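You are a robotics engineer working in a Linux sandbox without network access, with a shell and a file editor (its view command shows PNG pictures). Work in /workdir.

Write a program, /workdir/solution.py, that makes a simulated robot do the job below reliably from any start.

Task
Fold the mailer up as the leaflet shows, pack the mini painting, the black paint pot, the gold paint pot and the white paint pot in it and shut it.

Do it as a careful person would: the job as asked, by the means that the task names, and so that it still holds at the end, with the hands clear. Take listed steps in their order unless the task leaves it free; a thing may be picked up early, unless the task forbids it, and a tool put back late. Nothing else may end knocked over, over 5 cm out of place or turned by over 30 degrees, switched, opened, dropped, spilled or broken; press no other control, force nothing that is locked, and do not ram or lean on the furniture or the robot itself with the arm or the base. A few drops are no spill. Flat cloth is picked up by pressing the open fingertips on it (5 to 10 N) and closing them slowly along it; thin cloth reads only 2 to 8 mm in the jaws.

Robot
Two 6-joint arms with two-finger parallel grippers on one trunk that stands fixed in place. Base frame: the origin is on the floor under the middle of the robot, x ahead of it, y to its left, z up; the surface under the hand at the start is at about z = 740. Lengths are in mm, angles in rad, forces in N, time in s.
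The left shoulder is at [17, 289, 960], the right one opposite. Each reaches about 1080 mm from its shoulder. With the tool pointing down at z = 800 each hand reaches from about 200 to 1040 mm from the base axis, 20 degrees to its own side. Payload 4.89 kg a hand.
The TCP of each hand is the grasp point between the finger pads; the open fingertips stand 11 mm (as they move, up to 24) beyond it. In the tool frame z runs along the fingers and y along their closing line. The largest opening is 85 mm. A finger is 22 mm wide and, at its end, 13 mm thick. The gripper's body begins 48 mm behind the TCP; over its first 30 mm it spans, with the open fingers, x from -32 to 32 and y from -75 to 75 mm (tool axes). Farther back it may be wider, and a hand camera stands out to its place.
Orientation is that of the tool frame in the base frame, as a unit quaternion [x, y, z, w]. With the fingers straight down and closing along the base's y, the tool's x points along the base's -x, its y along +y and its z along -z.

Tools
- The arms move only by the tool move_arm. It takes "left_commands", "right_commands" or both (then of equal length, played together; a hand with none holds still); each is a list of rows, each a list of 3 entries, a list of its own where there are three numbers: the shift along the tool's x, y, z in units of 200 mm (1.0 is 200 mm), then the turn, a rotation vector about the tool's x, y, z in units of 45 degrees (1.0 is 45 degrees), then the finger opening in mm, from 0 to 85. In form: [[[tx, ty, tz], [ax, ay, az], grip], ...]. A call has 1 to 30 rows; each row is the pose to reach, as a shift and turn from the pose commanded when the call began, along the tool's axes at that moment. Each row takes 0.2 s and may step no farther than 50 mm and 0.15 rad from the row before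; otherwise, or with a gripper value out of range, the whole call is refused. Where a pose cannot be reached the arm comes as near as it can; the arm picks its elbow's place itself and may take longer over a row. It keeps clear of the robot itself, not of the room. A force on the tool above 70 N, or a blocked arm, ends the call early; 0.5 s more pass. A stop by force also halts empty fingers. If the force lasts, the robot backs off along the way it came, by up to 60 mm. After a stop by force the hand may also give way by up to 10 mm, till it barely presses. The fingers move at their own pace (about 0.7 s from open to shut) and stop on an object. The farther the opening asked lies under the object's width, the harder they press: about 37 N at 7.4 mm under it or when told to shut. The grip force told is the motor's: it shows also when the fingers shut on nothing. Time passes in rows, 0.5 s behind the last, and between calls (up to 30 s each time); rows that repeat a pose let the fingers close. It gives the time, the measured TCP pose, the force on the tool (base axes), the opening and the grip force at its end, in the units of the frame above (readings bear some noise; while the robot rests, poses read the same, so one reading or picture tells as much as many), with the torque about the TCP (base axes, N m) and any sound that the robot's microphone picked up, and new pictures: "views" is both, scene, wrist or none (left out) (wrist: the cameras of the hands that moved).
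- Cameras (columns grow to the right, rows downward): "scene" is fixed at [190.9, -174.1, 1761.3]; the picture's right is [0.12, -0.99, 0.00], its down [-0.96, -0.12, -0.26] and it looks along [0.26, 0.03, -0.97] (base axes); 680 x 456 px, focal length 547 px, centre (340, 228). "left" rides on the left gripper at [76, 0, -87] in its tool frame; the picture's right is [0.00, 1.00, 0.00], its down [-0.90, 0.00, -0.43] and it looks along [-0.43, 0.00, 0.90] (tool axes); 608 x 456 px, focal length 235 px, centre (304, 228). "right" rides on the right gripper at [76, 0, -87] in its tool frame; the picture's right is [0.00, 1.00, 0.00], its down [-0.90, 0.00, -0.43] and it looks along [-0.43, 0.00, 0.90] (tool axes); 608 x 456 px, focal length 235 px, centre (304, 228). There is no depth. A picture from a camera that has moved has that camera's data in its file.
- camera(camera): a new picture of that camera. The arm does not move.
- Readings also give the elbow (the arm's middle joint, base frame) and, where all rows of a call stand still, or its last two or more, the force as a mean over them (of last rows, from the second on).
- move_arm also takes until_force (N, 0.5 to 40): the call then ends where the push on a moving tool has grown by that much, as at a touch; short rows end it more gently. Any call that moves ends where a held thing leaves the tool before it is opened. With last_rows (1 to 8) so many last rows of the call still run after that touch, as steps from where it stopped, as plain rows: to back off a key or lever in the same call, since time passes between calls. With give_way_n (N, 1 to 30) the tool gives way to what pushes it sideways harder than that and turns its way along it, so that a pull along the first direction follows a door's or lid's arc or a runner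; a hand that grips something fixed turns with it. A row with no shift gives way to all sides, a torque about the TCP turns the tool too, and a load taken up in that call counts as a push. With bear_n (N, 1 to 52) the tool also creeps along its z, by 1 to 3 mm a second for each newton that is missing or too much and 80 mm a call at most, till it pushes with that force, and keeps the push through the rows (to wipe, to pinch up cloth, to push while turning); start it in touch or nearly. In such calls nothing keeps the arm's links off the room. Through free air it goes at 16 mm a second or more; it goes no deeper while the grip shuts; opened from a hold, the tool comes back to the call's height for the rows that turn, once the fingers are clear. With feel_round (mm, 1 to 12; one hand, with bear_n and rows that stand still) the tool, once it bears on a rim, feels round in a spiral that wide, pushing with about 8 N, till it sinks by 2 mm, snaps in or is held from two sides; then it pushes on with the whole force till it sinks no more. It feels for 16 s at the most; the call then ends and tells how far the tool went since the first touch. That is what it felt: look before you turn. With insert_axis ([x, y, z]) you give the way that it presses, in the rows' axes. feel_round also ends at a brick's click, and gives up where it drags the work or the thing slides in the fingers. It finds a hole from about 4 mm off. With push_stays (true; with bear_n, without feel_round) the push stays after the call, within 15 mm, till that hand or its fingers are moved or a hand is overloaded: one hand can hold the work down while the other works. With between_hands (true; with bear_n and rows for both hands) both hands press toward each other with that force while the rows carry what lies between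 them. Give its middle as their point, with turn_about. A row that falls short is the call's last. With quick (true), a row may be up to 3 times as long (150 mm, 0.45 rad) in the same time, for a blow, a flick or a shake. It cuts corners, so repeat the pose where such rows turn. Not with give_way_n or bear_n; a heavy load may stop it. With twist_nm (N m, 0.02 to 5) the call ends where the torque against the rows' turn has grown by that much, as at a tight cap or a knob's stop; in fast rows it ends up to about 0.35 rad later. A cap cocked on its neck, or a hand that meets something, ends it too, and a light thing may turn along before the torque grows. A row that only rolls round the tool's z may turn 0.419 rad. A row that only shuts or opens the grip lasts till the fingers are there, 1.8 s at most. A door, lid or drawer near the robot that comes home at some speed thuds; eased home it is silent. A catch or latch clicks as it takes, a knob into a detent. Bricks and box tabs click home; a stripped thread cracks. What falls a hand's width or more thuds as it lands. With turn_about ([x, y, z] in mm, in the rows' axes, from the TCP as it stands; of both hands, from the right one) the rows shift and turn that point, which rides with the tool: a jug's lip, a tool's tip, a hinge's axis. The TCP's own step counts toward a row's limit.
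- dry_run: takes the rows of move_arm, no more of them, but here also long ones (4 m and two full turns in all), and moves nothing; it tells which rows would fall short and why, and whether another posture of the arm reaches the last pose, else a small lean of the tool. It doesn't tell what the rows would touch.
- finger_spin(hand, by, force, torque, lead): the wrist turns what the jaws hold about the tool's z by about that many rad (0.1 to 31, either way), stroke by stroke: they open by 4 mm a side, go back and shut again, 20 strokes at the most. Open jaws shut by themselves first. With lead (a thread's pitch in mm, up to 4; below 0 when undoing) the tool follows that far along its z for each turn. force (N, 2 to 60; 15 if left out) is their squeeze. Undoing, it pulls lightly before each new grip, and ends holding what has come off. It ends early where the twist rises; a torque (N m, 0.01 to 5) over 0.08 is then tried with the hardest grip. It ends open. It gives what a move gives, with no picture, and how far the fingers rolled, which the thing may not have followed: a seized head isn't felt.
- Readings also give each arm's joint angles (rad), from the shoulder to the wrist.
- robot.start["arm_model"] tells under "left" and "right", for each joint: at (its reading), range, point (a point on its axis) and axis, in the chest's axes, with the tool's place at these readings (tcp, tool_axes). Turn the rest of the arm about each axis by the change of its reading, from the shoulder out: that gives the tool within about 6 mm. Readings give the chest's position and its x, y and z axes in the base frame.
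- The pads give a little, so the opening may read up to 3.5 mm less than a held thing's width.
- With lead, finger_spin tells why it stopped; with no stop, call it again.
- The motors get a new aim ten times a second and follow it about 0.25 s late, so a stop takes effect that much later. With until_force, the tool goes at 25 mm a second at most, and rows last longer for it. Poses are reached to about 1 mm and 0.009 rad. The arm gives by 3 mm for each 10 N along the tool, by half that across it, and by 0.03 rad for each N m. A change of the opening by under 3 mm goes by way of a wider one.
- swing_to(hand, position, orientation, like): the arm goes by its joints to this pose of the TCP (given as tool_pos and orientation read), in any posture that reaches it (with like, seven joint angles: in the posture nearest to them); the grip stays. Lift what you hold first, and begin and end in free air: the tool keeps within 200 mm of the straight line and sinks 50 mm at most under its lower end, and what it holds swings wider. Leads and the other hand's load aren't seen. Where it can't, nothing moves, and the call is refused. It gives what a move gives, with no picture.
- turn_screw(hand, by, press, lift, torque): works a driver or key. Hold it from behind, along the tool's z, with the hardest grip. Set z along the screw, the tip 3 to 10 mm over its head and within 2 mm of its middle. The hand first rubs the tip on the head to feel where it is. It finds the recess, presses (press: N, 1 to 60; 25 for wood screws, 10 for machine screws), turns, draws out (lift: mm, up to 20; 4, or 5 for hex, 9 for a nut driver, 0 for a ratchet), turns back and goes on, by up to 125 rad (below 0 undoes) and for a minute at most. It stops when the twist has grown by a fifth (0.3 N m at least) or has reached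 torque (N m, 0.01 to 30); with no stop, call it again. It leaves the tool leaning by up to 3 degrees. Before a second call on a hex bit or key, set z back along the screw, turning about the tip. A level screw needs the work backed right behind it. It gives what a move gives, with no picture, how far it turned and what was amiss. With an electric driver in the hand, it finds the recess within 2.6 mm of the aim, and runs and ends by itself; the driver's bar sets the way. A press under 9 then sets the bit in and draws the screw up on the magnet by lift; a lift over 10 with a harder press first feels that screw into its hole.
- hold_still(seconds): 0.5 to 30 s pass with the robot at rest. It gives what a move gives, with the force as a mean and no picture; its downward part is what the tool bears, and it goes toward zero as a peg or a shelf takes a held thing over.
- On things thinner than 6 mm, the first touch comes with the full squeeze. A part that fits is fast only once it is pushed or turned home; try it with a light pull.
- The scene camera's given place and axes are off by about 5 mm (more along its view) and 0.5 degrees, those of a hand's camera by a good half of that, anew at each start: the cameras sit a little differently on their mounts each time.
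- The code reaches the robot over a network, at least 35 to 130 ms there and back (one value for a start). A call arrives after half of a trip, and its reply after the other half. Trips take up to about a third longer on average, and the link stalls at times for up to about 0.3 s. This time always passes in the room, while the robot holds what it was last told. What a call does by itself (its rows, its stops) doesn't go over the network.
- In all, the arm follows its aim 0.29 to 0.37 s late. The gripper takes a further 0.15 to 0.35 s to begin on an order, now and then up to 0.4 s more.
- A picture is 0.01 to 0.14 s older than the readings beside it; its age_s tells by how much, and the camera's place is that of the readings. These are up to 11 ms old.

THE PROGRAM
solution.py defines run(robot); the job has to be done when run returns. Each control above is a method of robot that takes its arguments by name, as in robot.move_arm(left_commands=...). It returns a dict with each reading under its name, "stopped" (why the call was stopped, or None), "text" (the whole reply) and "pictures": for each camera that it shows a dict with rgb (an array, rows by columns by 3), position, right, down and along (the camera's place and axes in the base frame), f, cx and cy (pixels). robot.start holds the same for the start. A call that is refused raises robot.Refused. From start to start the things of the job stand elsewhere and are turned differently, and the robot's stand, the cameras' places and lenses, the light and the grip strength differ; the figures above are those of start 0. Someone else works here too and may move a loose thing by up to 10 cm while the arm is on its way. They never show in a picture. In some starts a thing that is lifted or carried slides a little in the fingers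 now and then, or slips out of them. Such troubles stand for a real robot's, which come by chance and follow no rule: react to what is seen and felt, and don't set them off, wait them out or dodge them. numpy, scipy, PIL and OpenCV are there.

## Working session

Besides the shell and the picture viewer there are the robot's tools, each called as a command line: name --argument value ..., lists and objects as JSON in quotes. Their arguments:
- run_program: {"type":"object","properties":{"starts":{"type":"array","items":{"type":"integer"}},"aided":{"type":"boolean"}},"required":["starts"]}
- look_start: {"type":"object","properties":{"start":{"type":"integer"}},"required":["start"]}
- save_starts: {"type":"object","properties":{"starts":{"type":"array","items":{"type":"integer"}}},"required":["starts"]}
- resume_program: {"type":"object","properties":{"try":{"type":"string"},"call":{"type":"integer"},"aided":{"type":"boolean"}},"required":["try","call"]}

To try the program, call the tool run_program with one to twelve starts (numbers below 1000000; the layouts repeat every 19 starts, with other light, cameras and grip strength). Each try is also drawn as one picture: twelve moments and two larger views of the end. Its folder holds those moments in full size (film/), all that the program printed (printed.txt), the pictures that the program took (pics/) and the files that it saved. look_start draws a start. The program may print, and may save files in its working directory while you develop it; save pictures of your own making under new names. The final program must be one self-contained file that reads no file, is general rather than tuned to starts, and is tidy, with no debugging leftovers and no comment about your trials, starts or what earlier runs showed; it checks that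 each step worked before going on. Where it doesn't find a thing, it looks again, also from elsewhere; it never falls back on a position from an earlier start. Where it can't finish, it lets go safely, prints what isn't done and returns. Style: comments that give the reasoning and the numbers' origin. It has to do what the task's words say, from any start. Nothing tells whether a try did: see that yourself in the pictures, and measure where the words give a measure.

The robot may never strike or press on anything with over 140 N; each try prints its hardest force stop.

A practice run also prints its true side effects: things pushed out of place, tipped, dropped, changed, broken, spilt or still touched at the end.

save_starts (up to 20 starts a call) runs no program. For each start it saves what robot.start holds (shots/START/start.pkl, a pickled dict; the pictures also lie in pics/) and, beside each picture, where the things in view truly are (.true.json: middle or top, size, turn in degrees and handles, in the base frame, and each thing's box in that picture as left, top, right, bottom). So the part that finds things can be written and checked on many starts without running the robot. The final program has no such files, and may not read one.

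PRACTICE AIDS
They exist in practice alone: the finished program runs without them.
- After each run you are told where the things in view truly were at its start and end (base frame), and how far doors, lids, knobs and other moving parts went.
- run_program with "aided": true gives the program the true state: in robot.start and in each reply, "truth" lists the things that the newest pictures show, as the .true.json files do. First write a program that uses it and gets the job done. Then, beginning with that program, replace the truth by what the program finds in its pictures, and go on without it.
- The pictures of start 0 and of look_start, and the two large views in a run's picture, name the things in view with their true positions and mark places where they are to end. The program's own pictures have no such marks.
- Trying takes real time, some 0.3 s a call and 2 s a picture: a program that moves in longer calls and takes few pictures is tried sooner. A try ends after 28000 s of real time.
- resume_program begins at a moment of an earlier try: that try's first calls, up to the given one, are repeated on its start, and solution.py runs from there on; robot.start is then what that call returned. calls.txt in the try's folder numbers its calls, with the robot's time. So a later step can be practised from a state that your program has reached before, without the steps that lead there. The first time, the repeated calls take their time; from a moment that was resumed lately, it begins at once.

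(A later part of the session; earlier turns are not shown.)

View /workdir/tmp/all0.png

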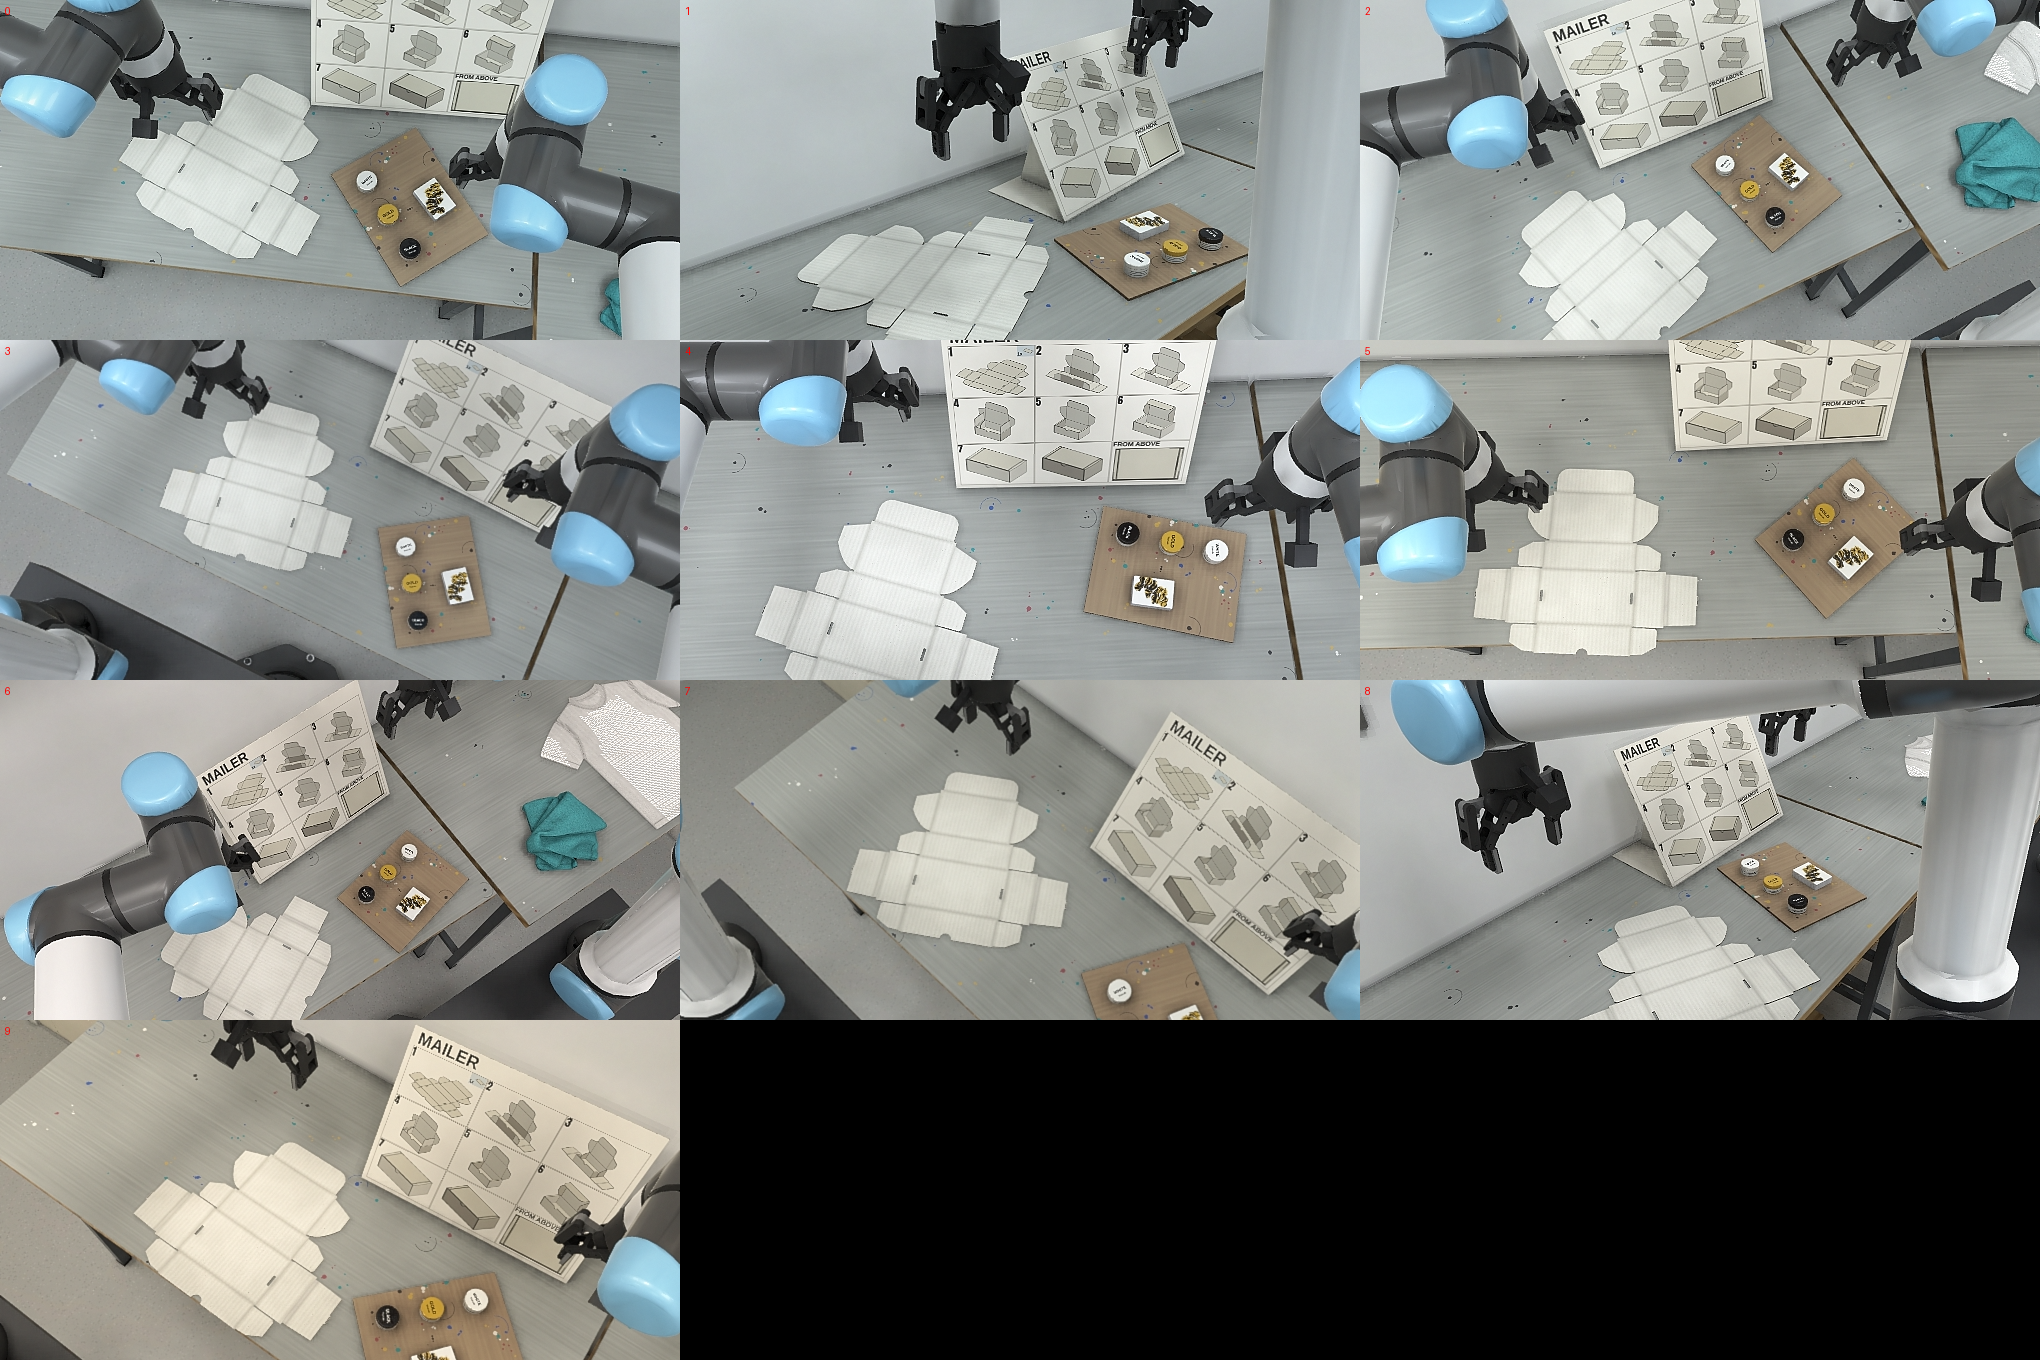

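View /workdir/tmp/all1.png

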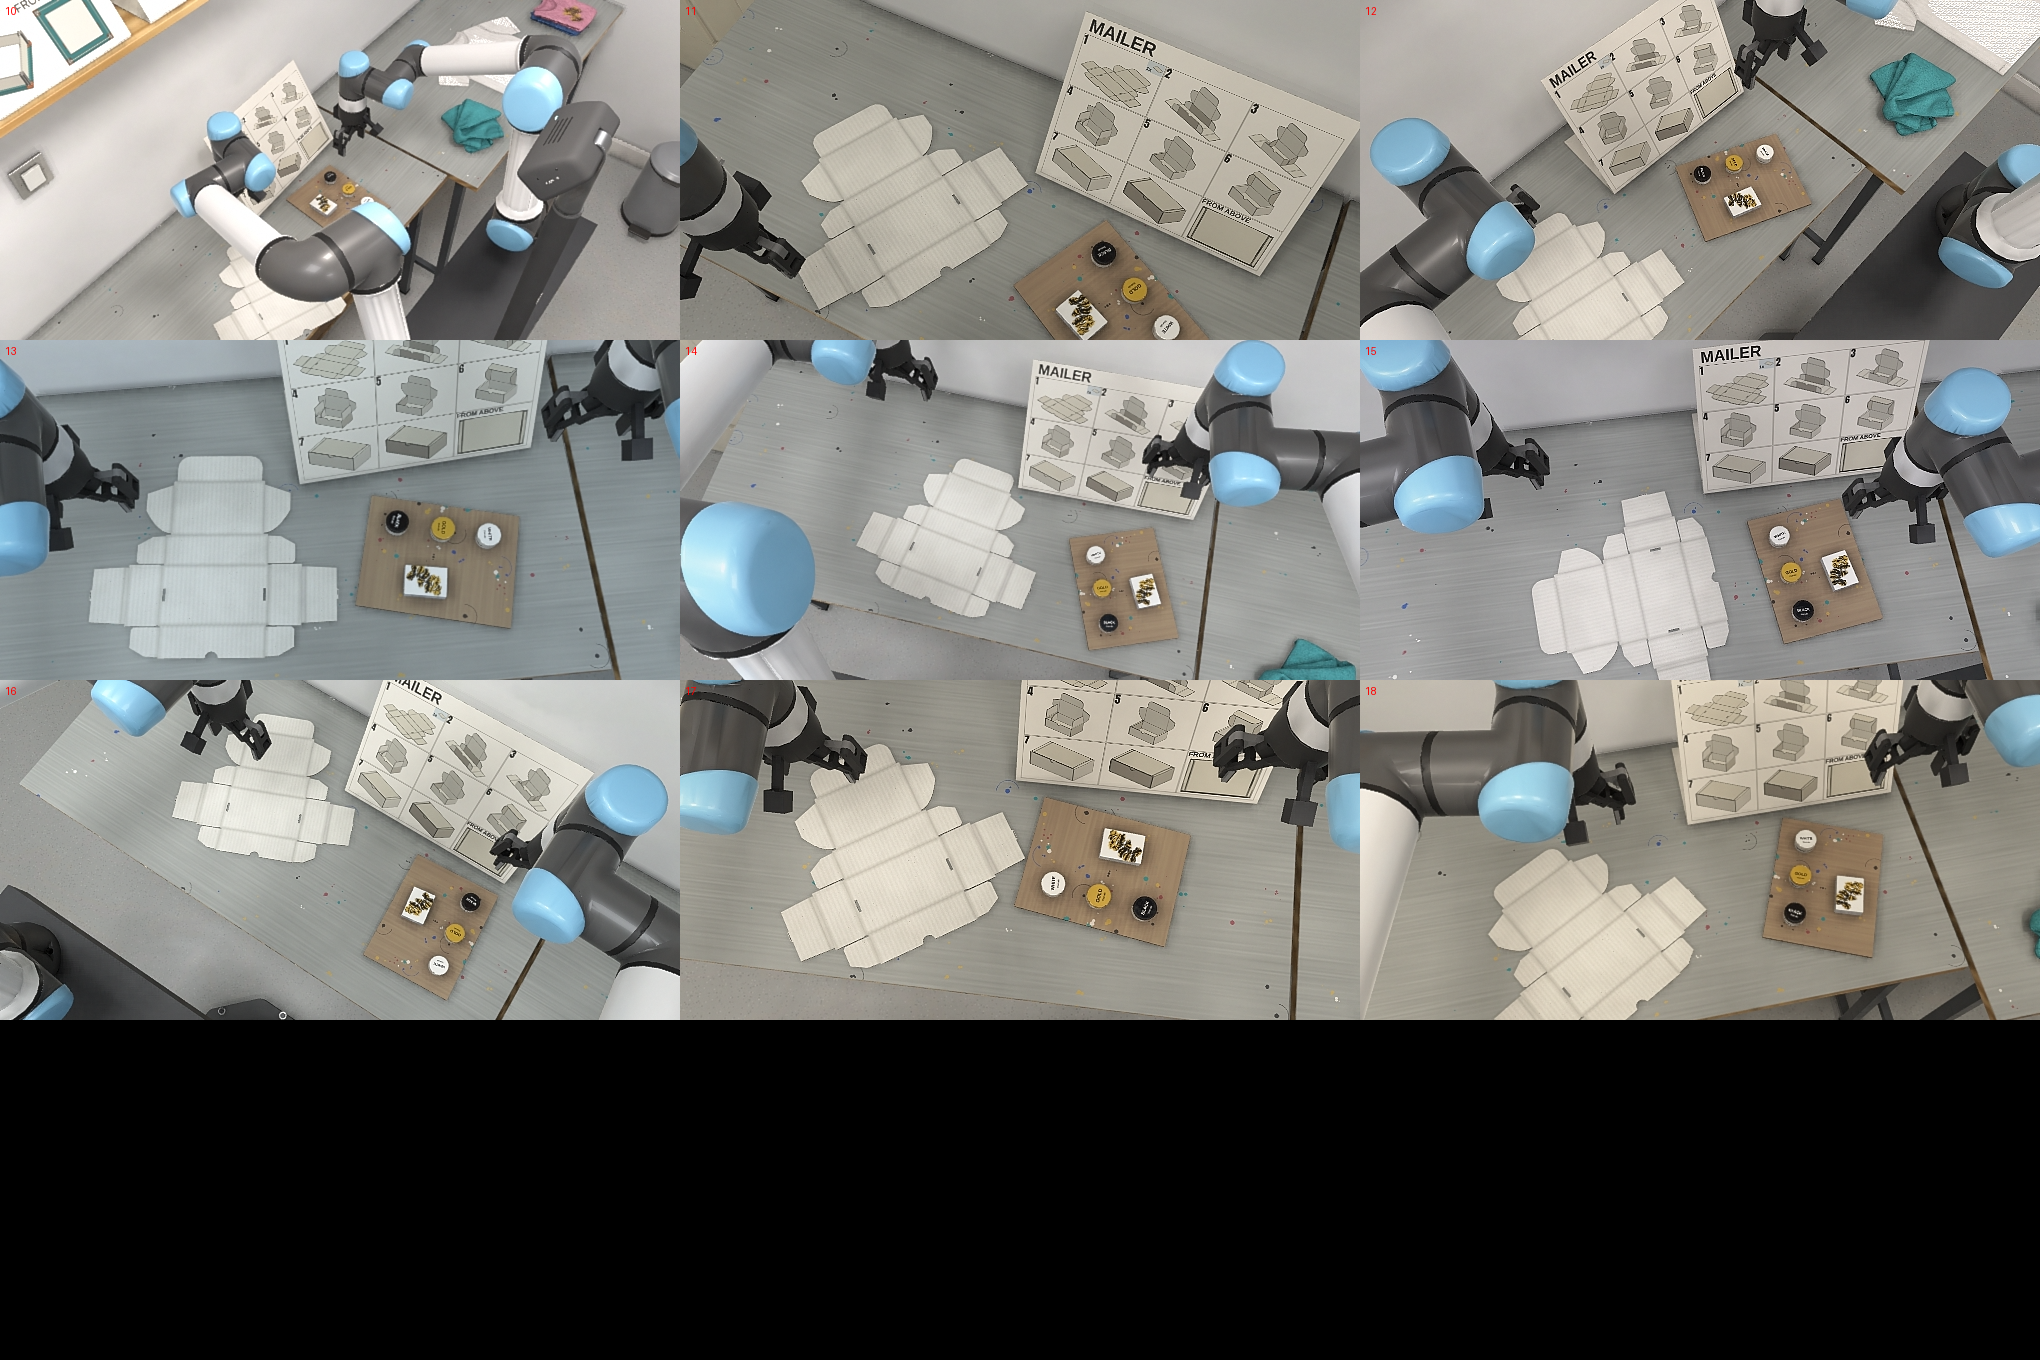

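```bash
cd /workdir; python3 -c "
from PIL import Image
im=Image.open('shots/11/pics/000_scene.png').crop((340,0,680,290)).resize((1360,1160),Image.LANCZOS); im.save('tmp/leaf.png')
import json,numpy as np
seen={}
for i in range(19):
  for c in ['scene','left','right']:
    d=json.load(open(f'shots/{i}/pics/000_{c}.true.json'))['things']
    m=[t for t in d if t['name']=='mailer']
    if not m: continue
    m=m[0]; a=np.radians(m['yaw']); R=np.array([[np.cos(a),-np.sin(a),0],[np.sin(a),np.cos(a),0],[0,0,1]])
    for t in d:
        if 'moves' in t:
            f=lambda p:R.T@(np.array(p)-m['centre'])
            seen.setdefault(t['name'],[]).append(np.r_[f(t['centre']),f(t['pivot']),R.T@t['axis'],t['shut_open'],t['now']])
for k,v in seen.items(): print(k,len(v),np.round(np.mean(v,0),1))
for i in range(19):
    s=json.load(open(f'shots/{i}/pics/000_scene.json')); print(i,s['position'],s['along'],s['f'])
"
```

```text
mailer back wall 57 [-0.2 79.1  0.  -0.1 51.5  0.   1.   0.   0.  90.   0.   0. ]
mailer front wall 21 [  0.  -78.6   0.   -0.  -51.1   0.   -1.   -0.    0.   90.    0.    0. ]
mailer left outer wall 42 [-1.185e+02 -2.000e-01  0.000e+00 -9.060e+01 -1.000e-01  0.000e+00
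 -0.000e+00  1.000e+00  0.000e+00  9.000e+01  0.000e+00  0.000e+00]
mailer left back ear 48 [-109.9   77.4    0.   -87.3   79.7    0.    -0.     1.     0.    90.
    0.     0. ]
mailer lid 51 [-0.000e+00  1.564e+02  0.000e+00  1.000e-01  1.065e+02  0.000e+00
  1.000e+00  0.000e+00  0.000e+00  9.000e+01  0.000e+00  0.000e+00]
mailer right back ear 39 [109.9  77.8   0.   87.5  79.8   0.    0.   -1.    0.   90.    0.    0. ]
mailer right outer wall 30 [118.4   0.4   0.   90.7   0.4   0.    0.   -1.    0.   90.    0.    0. ]
mailer left wall top 33 [-1.496e+02 -1.000e-01  0.000e+00 -1.458e+02  0.000e+00  0.000e+00
 -0.000e+00  1.000e+00  0.000e+00  9.000e+01  0.000e+00  0.000e+00]
mailer left front ear 21 [-109.7  -77.9    0.   -87.1  -79.7    0.    -0.     1.     0.    90.
    0.     0. ]
mailer right front ear 9 [109.3 -77.9   0.   86.9 -79.8   0.   -0.   -1.    0.   90.    0.    0. ]
mailer left inner wall 21 [-1.795e+02 -1.000e-01  0.000e+00 -1.526e+02 -1.000e-01  0.000e+00
  0.000e+00  1.000e+00  0.000e+00  9.000e+01  0.000e+00  0.000e+00]
mailer tuck flap 36 [-1.000e-01  2.301e+02  0.000e+00  0.000e+00  2.060e+02  0.000e+00
  1.000e+00  0.000e+00  0.000e+00  9.000e+01  0.000e+00  0.000e+00]
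mailer right lid wing 36 [ 99.4 156.9   0.   79.3 154.9   0.    0.   -1.    0.   90.    0.    0. ]
mailer left lid wing 39 [-99.5 156.9   0.  -79.6 154.7   0.   -0.    1.    0.   90.    0.    0. ]
mailer right wall top 12 [ 1.493e+02 -4.000e-01  0.000e+00  1.459e+02 -1.000e-01  0.000e+00
 -0.000e+00 -1.000e+00  0.000e+00  9.000e+01  0.000e+00  0.000e+00]
mailer right inner wall 6 [179.2  -1.1   0.  152.1  -0.8   0.   -0.   -1.    0.   90.    0.    0. ]
0 [190.9, -174.1, 1761.3] [0.2587, 0.0312, -0.9655] 547.3
1 [-64.2, 616.5, 1283.7] [0.6503, -0.5788, -0.492] 626.4
2 [177.2, 108.6, 1725.2] [0.3421, -0.158, -0.9263] 512.7
3 [259.2, -104.8, 1794.4] [0.1563, 0.0763, -0.9848] 499.4
4 [254.8, 62.6, 1805.7] [0.2646, -0.0118, -0.9643] 618.5
5 [337.7, 79.0, 1807.3] [0.2317, -0.0069, -0.9728] 578.8
6 [169.5, 182.9, 1743.0] [0.2899, -0.189, -0.9382] 438.0
7 [208.5, -142.5, 1737.1] [0.2689, 0.2486, -0.9305] 573.7
8 [47.3, 779.1, 1427.2] [0.5061, -0.5967, -0.6228] 543.8
9 [224.1, -179.0, 1722.5] [0.3208, 0.2269, -0.9196] 586.1
10 [-179.2, 778.8, 2248.5] [0.3624, -0.4749, -0.802] 626.4
11 [504.5, -148.8, 1737.7] [0.3461, 0.1702, -0.9226] 626.4
12 [190.6, 269.3, 1746.7] [0.2594, -0.2633, -0.9292] 476.8
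13 [279.0, 51.7, 1746.3] [0.275, -0.0253, -0.9611] 620.5
14 [179.9, -4.0, 1760.7] [0.2708, 0.0614, -0.9607] 465.3
15 [271.1, 148.3, 1803.1] [0.2871, -0.0369, -0.9572] 550.6
16 [300.8, -182.5, 1766.0] [0.1967, 0.128, -0.9721] 480.0
17 [267.8, -16.0, 1781.1] [0.1773, 0.0218, -0.9839] 626.4
18 [79.5, 139.0, 1758.7] [0.3905, -0.0775, -0.9173] 596.1
```

View /workdir/tmp/leaf.png

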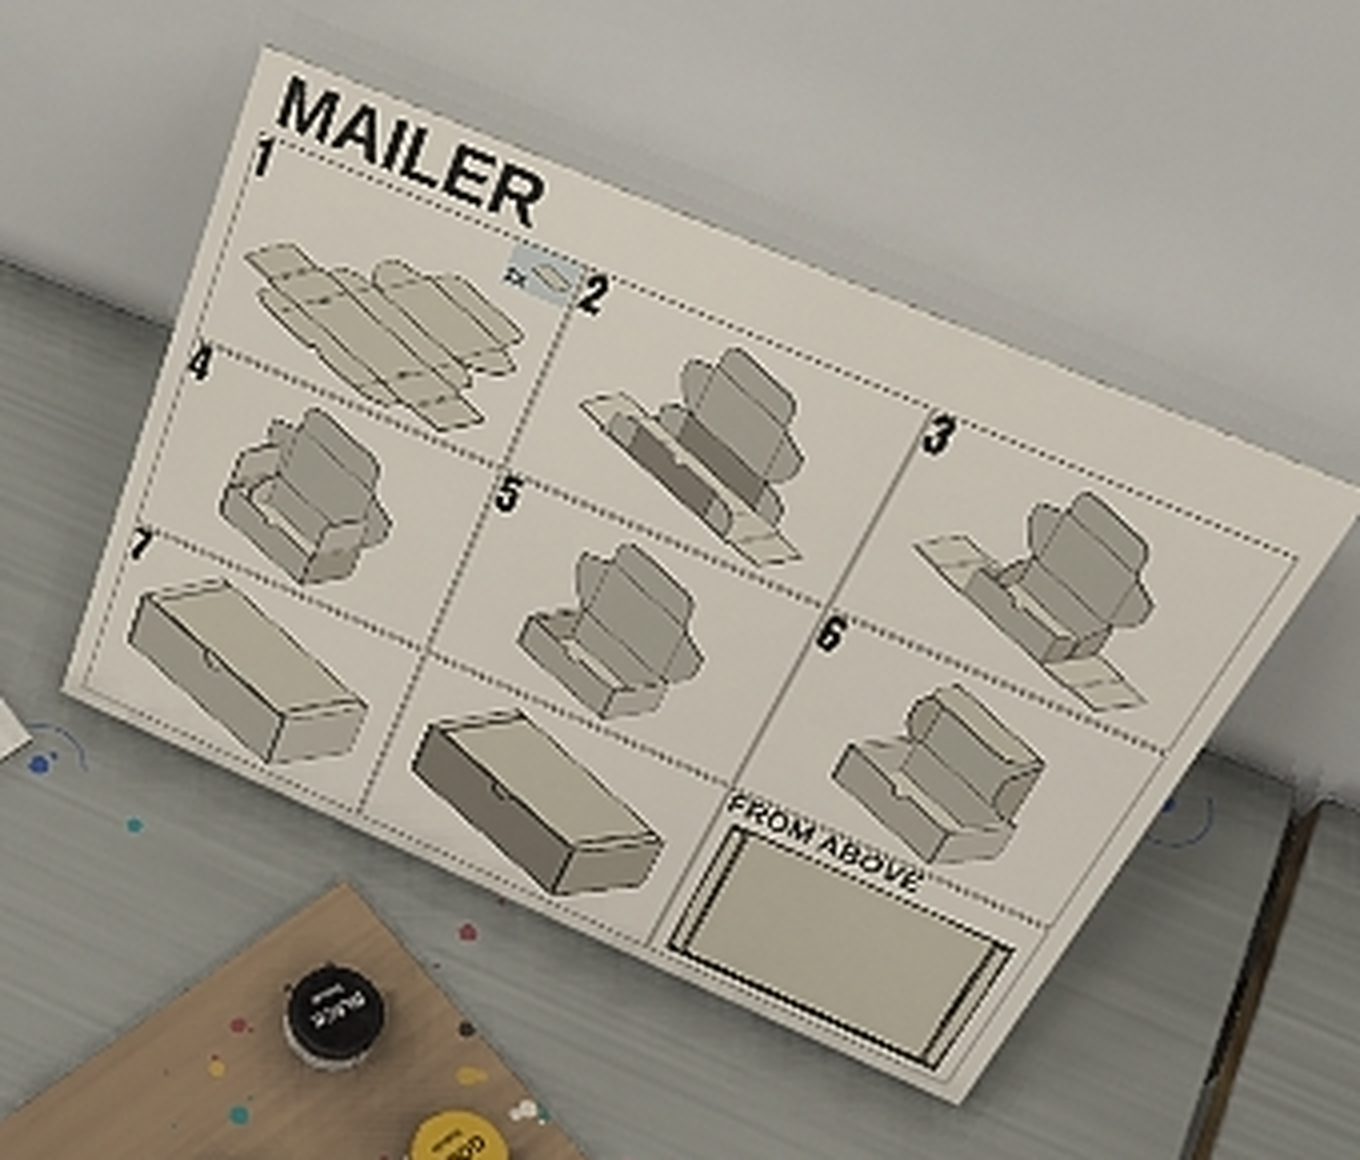

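```bash
cd /workdir; mkdir -p dev; cat > dev/lib0.py <<'EOF'
import numpy as np, cv2, json, time
from scipy.spatial.transform import Rotation as Rot, Slerp
np.set_printoptions(precision=1, suppress=True, linewidth=200)
def unit(v):
    v=np.asarray(v,float); return v/np.linalg.norm(v)
def frame(z,y):
    z=unit(z); y=np.asarray(y,float); y=unit(y-z*(y@z)); return np.c_[np.cross(y,z),y,z]
def rz(deg): return Rot.from_euler('z',deg,degrees=True).as_matrix()
def rx(deg): return Rot.from_euler('x',deg,degrees=True).as_matrix()
def ry(deg): return Rot.from_euler('y',deg,degrees=True).as_matrix()
class Bot:
    def __init__(s,robot):
        s.r=robot; s.last=robot.start; s.cmd={}; s.grip={}
        for h in ('left','right'):
            s.cmd[h]=s.pose(h); s.grip[h]=float(np.clip(s.last[h+'_finger_gap'],0,85))
        s.n=0
    def pose(s,h):
        return np.array(s.last[h+'_tool_pos'],float), Rot.from_quat(s.last[h+'_orientation']).as_matrix()
    def force(s,h): return np.array(s.last[h+'_wrist_force'])
    def gap(s,h): return s.last[h+'_finger_gap']
    def path(s,h,way,step=45,turn=0.14):
        p,R=s.cmd[h]; g=s.grip[h]; out=[]
        for w in way:
            p1=p if w[0] is None else np.asarray(w[0],float); R1=R if len(w)<2 or w[1] is None else w[1]; g1=g if len(w)<3 or w[2] is None else w[2]
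            rv=Rot.from_matrix(R.T@R1).as_rotvec()
            n=max(1,int(np.ceil(max(np.linalg.norm(p1-p)/step,np.linalg.norm(rv)/turn)-1e-6)))
            for i in range(1,n+1): out.append((p+(p1-p)*i/n,R@Rot.from_rotvec(rv*i/n).as_matrix(),g1))
            p,R,g=p1,R1,g1
        return out
    def rows(s,h,poses):
        p0,R0=s.cmd[h]
        return [[(R0.T@(p-p0)/200).tolist(),(Rot.from_matrix(R0.T@R).as_rotvec()/(np.pi/4)).tolist(),float(g)] for p,R,g in poses]
    def play(s,paths,views='none',**kw):
        n=max(len(v) for v in paths.values())
        paths={h:v+[v[-1]]*(n-len(v)) for h,v in paths.items()}
        for i in range(0,n,30):
            a={h+'_commands':s.rows(h,v[i:i+30]) for h,v in paths.items()}
            s.last=s.r.move_arm(views=views if i+30>=n else 'none',**a,**kw); s.n+=1
            for h,v in paths.items():
                p,R,g=v[i:i+30][-1]; s.cmd[h]=(p,R); s.grip[h]=g
            if s.last['stopped']:
                print('STOP',s.last['stopped'])
                for h in paths: s.cmd[h]=s.pose(h)
                break
        return s.last
    def go(s,h,*way,step=45,turn=0.14,**kw):
        return s.play({h:s.path(h,way,step,turn)},**kw)
    def go2(s,l,r,step=45,turn=0.14,**kw):
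        return s.play({'left':s.path('left',l,step,turn),'right':s.path('right',r,step,turn)},**kw)
def truth(rep):
    t=rep.get('truth')
    return {x['name']:x for x in t}
EOF
cat > dev/e1.py <<'EOF'
def run(robot):
    b=Bot(robot)
    print(type(robot.start['truth']), robot.start.keys(), [x for x in dir(robot) if not x.startswith('_')])
    T=truth(robot.start); m=T['mailer']; c=np.array(m['centre']); c[2]=740; M=rz(m['yaw'])
    W=lambda p:c+M@np.array(p,float)
    R=M@frame([0,0,-1],[-1,0,0])@ry(0)
    tilt=frame([0,0,-1],[-1,0,0])@ry(25.5)
    print(tilt, tilt@np.array([-.43,0,.9]))
    r=b.go('left',(W([0,60,200]),M@tilt),views='both'); print(r['text'])
    for p in ([0,20,120],[-120,0,60],[-90,90,60],[0,170,90],[-80,-60,50]):
        r=b.go('left',(W(p),M@tilt),views='wrist')
    b.go('left',(W([-200,0,250]),M@tilt))
    r=b.go('right',([700,-60,960],frame([1,0,-0.2],[0,1,0])),views='both'); print(r['text'])
    print(r['truth'])
EOF
cat dev/lib0.py dev/e1.py > solution.py
```

```text
(no output)
```

run_program --starts '[13]' --aided true

```text
start 13: the program ran to its end; ended at 15 s after 8 calls; force stops 0; side effects: none; picture: runs/002_start13/film.png
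truly, at the start (base frame, mm): mailer middle [538.0, 237.0, 741.0], turned -95.0 degrees; mini painting middle [524.0, -117.0, 754.0], turned 170.0 degrees; mailer inside top [542.0, 237.0, 743.0], turned -95.0 degrees; black paint pot middle [631.0, -82.0, 758.0], turned 158.0 degrees; gold paint pot middle [612.0, -157.0, 758.0], turned 167.0 degrees; white paint pot middle [593.0, -233.0, 758.0], turned 176.0 degrees; mailer left back ear middle [625.0, 340.0, 741.0], turned to 0.0 degrees (shut 90.0, open 0.0); mailer left outer wall middle [548.0, 355.0, 741.0], turned to -0.0 degrees (shut 90.0, open 0.0); mailer left wall top middle [551.0, 386.0, 741.0], turned to -0.0 degrees (shut 90.0, open 0.0); mailer left inner wall middle [553.0, 416.0, 741.0], turned to -0.0 degrees (shut 90.0, open 0.0); mailer left lid wing middle [703.0, 322.0, 741.0], turned to 0.0 degrees (shut 90.0, open 0.0); mailer back wall middle [617.0, 230.0, 741.0], turned to -0.0 degrees (shut 90.0, open 0.0); mailer left front ear middle [470.0, 353.0, 741.0], turned to -0.0 degrees (shut 90.0, open 0.0); mailer lid middle [694.0, 223.0, 741.0], turned to -0.0 degrees (shut 90.0, open 0.0); mailer front wall middle [460.0, 244.0, 741.0], turned to 0.0 degrees (shut 90.0, open 0.0); mailer tuck flap middle [767.0, 217.0, 741.0], turned to -0.0 degrees (shut 90.0, open 0.0)
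truly, at the end (base frame, mm): mailer middle [538.0, 237.0, 741.0], turned -95.0 degrees; mailer inside top [542.0, 237.0, 743.0], turned -95.0 degrees; gold paint pot middle [612.0, -157.0, 758.0], turned 167.0 degrees; white paint pot middle [593.0, -233.0, 758.0], turned 176.0 degrees; mailer leaflet middle [836.0, -123.0, 873.0], turned -85.0 degrees; mailer left inner wall middle [553.0, 416.0, 741.0], turned to -0.0 degrees (shut 90.0, open 0.0); mailer left wall top middle [551.0, 386.0, 741.0], turned to -0.0 degrees (shut 90.0, open 0.0); mailer left outer wall middle [548.0, 355.0, 741.0], turned to -0.0 degrees (shut 90.0, open 0.0); small goods board middle [563.0, -147.0, 743.0], turned 166.0 degrees; mailer left front ear middle [470.0, 353.0, 741.0], turned to -0.0 degrees (shut 90.0, open 0.0); mailer left back ear middle [625.0, 340.0, 741.0], turned to 0.0 degrees (shut 90.0, open 0.0); mailer right lid wing middle [686.0, 124.0, 741.0], turned to 0.0 degrees (shut 90.0, open 0.0); mailer right back ear middle [606.0, 121.0, 741.0], turned to 0.0 degrees (shut 90.0, open 0.0); mailer right inner wall middle [523.0, 58.0, 741.0], turned to -0.0 degrees (shut 90.0, open 0.0); mailer left lid wing middle [703.0, 322.0, 741.0], turned to 0.0 degrees (shut 90.0, open 0.0); mailer right wall top middle [525.0, 88.0, 741.0], turned to -0.0 degrees (shut 90.0, open 0.0)
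truly, parts that move: mailer left back ear turns from 90 (shut) to 0 (open) degrees: 0 at the start, 0 to 0 on the way, 0 at the end; mailer left outer wall turns from 90 (shut) to 0 (open) degrees: -0 at the start, -0 to -0 on the way, -0 at the end; mailer left wall top turns from 90 (shut) to 0 (open) degrees: -0 at the start, -0 to -0 on the way, -0 at the end; mailer left inner wall turns from 90 (shut) to 0 (open) degrees: -0 at the start, -0 to -0 on the way, -0 at the end; mailer left lid wing turns from 90 (shut) to 0 (open) degrees: 0 at the start, 0 to 0 on the way, 0 at the end; mailer back wall turns from 90 (shut) to 0 (open) degrees: -0 at the start, -0 to -0 on the way, -0 at the end; mailer left front ear turns from 90 (shut) to 0 (open) degrees: -0 at the start, -0 to -0 on the way, -0 at the end; mailer lid turns from 90 (shut) to 0 (open) degrees: -0 at the start, -0 to -0 on the way, -0 at the end
'centre': [593.0, -233.0, 758.0], 'size': [40.0, 40.0, 24.0], 'yaw': 176.0, 'tilt': 0, 'foot_top_z': [746.0, 769.0]}, {'name': 'mailer leaflet', 'centre': [836.0, -123.0, 873.0], 'size': [420.0, 193.0, 265.0], 'yaw': -85.0, 'tilt': 0, 'foot_top_z': [740.0, 1005.0]}, {'name': 'mailer left inner wall', 'centre': [553.0, 416.0, 741.0], 'handles': [[555.0, 435.0, 741.0]], 'moves': 'turns', 'axis': [1.0, -0.09, 0.0], 'pivot': [551.0, 389.0, 741.0], 'now': -0.0, 'shut_open': [90.0, 0.0]}, {'name': 'mailer left wall top', 'centre': [551.0, 386.0, 741.0], 'moves': 'turns', 'axis': [1.0, -0.09, 0.0], 'pivot': [551.0, 382.0, 741.0], 'now': -0.0, 'shut_open': [90.0, 0.0]}, {'name': 'mailer left outer wall', 'centre': [548.0, 355.0, 741.0], 'moves': 'turns', 'axis': [1.0, -0.09, 0.0], 'pivot': [546.0, 327.0, 741.0], 'now': -0.0, 'shut_open': [90.0, 0.0]}, {'name': 'small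 goods board', 'centre': [563.0, -147.0, 743.0], 'size': [200.0, 260.0, 6.0], 'yaw': 166.0, 'tilt': 0, 'foot_top_z': [740.0, 746.0]}, {'name': 'mailer left front ear', 'centre': [470.0, 353.0, 741.0], 'handles': [[475.0, 370.0, 741.0]], 'moves': 'turns', 'axis': [1.0, -0.09, 0.0], 'pivot': [466.0, 331.0, 741.0], 'now': -0.0, 'shut_open': [90.0, 0.0]}, {'name': 'mailer left back ear', 'centre': [625.0, 340.0, 741.0], 'handles': [[622.0, 357.0, 741.0]], 'moves': 'turns', 'axis': [1.0, -0.09, 0.0], 'pivot': [625.0, 317.0, 741.0], 'now': 0.0, 'shut_open': [90.0, 0.0]}, {'name': 'mailer right lid wing', 'centre': [686.0, 124.0, 741.0], 'handles': [[695.0, 105.0, 741.0]], 'moves': 'turns', 'axis': [-1.0, 0.09, 0.0], 'pivot': [685.0, 144.0, 741.0], 'now': 0.0, 'shut_open': [90.0, 0.0]}, {'name': 'mailer right back ear', 'centre': [606.0, 121.0, 741.0], 'handles': [[601.0, 104.0, 741.0]], 'moves': 'turns', 'axis': [-1.0, 0.09, 0.0], 'pivot': [610.0, 143.0, 741.0], 'now': 0.0, 'shut_open': [90.0, 0.0]}, {'name': 'mailer right inner wall', 'centre': [523.0, 58.0, 741.0], 'handles': [[521.0, 39.0, 741.0]], 'moves': 'turns', 'axis': [-1.0, 0.09, 0.0], 'pivot': [525.0, 85.0, 741.0], 'now': -0.0, 'shut_open': [90.0, 0.0]}, {'name': 'mailer left lid wing', 'centre': [703.0, 322.0, 741.0], 'handles': [[715.0, 340.0, 741.0]], 'moves': 'turns', 'axis': [1.0, -0.09, 0.0], 'pivot': [699.0, 303.0, 741.0], 'now': 0.0, 'shut_open': [90.0, 0.0]}, {'name': 'mailer right wall top', 'centre': [525.0, 88.0, 741.0], 'moves': 'turns', 'axis': [-1.0, 0.09, 0.0], 'pivot': [525.0, 92.0, 741.0], 'now': -0.0, 'shut_open': [90.0, 0.0]}]
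```

```bash
cd /workdir; ls -R runs/002_start13 | head -60; cut -c1-300 runs/002_start13/printed.txt | head -40; cat runs/002_start13/calls.txt | cut -c1-200
```

```text
runs/002_start13:
calls.txt
film
film.png
pics
printed.txt
solution.py

runs/002_start13/film:
00_0s.png
01_0s.png
02_2s.png
03_2s.png
04_2s.png
05_8s.png
06_8s.png
07_15s.png
08_15s.png
09_15s.png
10_15s.png
11_15s.png

runs/002_start13/pics:
000_left.json
000_left.png
000_right.json
000_right.png
000_scene.json
000_scene.png
001_left.json
001_left.png
001_scene.json
001_scene.png
002_left.json
002_left.png
003_left.json
003_left.png
004_left.json
004_left.png
005_left.json
005_left.png
007_left.json
007_left.png
009_right.json
009_right.png
009_scene.json
009_scene.png
<class 'list'> dict_keys(['stopped', 'text', 'clock', 'left_tool_pos', 'left_orientation', 'left_wrist_force', 'left_wrist_torque', 'left_finger_gap', 'left_gripper_force', 'left_joint angles', 'left_elbow', 'right_tool_pos', 'right_orientation', 'right_wrist_force', 'right_wrist_torque', 'right_fin
[[ 0.  -1.   0. ]
 [-0.9  0.  -0.4]
 [ 0.4  0.  -0.9]] [ 0.  0. -1.]
clock: 1.6
left_tool_pos: [601.2, 231.9, 939.1]
left_orientation: [0.043, 0.974, 0.011, -0.22]
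left_wrist_force: [0.2, 0.2, -0.2]
left_wrist_torque: [-0.01, 0.01, 0.0]
left_finger_gap: 85.5
left_gripper_force: 0.0
left_joint angles: [0.098, 0.496, 0.0, 1.422, 1.473, 1.571, 0.009]
left_elbow: [258.9, 392.8, 1334.5]
right_tool_pos: [645.0, -314.6, 1021.5]
right_orientation: [0.0, 1.0, 0.0, 0.0]
right_wrist_force: [0.2, 0.0, 0.9]
right_wrist_torque: [-0.04, -0.01, 0.01]
right_finger_gap: 85.0
right_gripper_force: 0.0
right_joint angles: [-0.049, 0.243, 0.0, 1.609, 1.852, 1.571, -0.049]
right_elbow: [161.7, -416.1, 1370.6]
left joints allow a turn about the tool's z of: [2.967, -2.967]
chest position: [0.1, 0.0, 959.9]
chest axes: [[1.0, -0.0001, -0.0001], [0.0001, 1.0, 0.0], [0.0001, 0.0, 1.0]]
clock: 15.0
left_tool_pos: [554.3, 436.4, 988.8]
left_orientation: [0.043, 0.975, 0.011, -0.22]
left_wrist_force: [-1.2, 0.5, -0.1]
left_wrist_torque: [0.03, -0.01, 0.01]
left_finger_gap: 85.5
left_gripper_force: 0.1
left_joint angles: [-0.237, 0.281, 0.0, 1.6, 1.459, 1.71, -0.295]
left_elbow: [175.3, 438.0, 1367.7]
right_tool_pos: [700.4, -58.6, 958.5]
right_orientation: [0.0, 0.775, 0.001, 0.632]
right_wrist_force: [0.7, 0.0, 0.4]
right_wrist_torque: [0.02, 0.01, 0.0]
right_finger_gap: 85.0
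right_gripper_force: 0.1
right_joint angles: [0.48, 0.815, 0.0, 1.813, 3.971, 2.04, 0.106]
1 1.6 s move_arm
2 2.8 s move_arm
3 4.3 s move_arm
4 5.6 s move_arm
5 7.7 s move_arm
6 10.4 s move_arm
7 12.3 s move_arm
8 15.0 s move_arm
```

View /workdir/runs/002_start13/film.png

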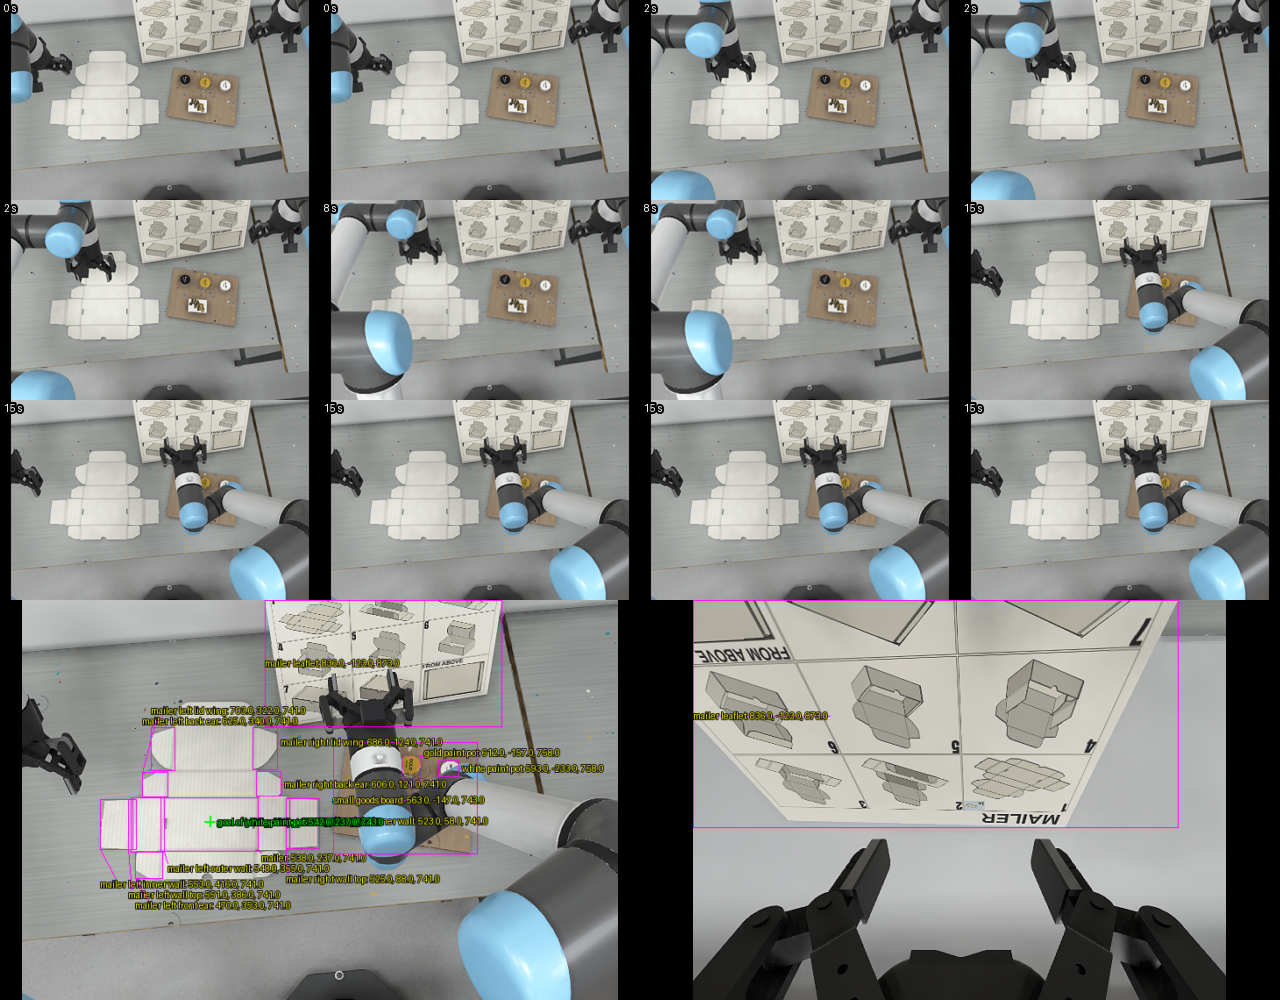

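```bash
cd /workdir; cat > dev/util.py <<'EOF'
import numpy as np, cv2, json
from PIL import Image
def load(path):
    c=json.load(open(path[:-4]+'.json')); c['rgb']=np.array(Image.open(path).convert('RGB')); return c
def proj(c,P):
    d=np.asarray(P,float)-c['position']; z=d@c['along']
    return np.stack([c['cx']+c['f']*(d@c['right'])/z, c['cy']+c['f']*(d@c['down'])/z],-1)
def rect(c,cen,yaw,box,z,s):
    xs=np.arange(box[0],box[1],1/s); ys=np.arange(box[3],box[2],-1/s)
    X,Y=np.meshgrid(xs,ys); a=np.radians(yaw)
    P=np.stack([cen[0]+X*np.cos(a)-Y*np.sin(a),cen[1]+X*np.sin(a)+Y*np.cos(a),0*X+z],-1)
    uv=proj(c,P).astype(np.float32)-0.5
    return cv2.remap(c['rgb'],uv[...,0],uv[...,1],cv2.INTER_CUBIC)
def grid(im,box,s,d=20):
    im=im.copy()
    for x in range(int(np.ceil(box[0]/d))*d,box[1],d):
        u=int((x-box[0])*s); cv2.line(im,(u,0),(u,6),(255,0,0),1); cv2.putText(im,str(x),(u-10,18),0,0.35,(255,0,0),1)
        for y in range(int(np.ceil(box[2]/d))*d,box[3],d): cv2.circle(im,(u,int((box[3]-y)*s)),1,(255,0,0),-1)
    for y in range(int(np.ceil(box[2]/d))*d,box[3],d):
        v=int((box[3]-y)*s); cv2.putText(im,str(y),(2,v+4),0,0.35,(255,0,0),1)
    return im
EOF
python3 -c "
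import sys; sys.path.insert(0,'dev')
from util import *
c=load('runs/002_start13/pics/001_left.png'); box=(-230,230,-130,280)
Image.fromarray(grid(rect(c,(538,237),-95,box,742.5,3),box,3)).save('tmp/a.png')
ims=[np.array(Image.open(f'runs/002_start13/pics/{n}_left.png').convert('RGB'))[::-1,::-1] for n in ['003','004','005','007']]
Image.fromarray(np.vstack([np.hstack(ims[:2]),np.hstack(ims[2:])])).save('tmp/b.png')
"
```

```text
(no output)
```

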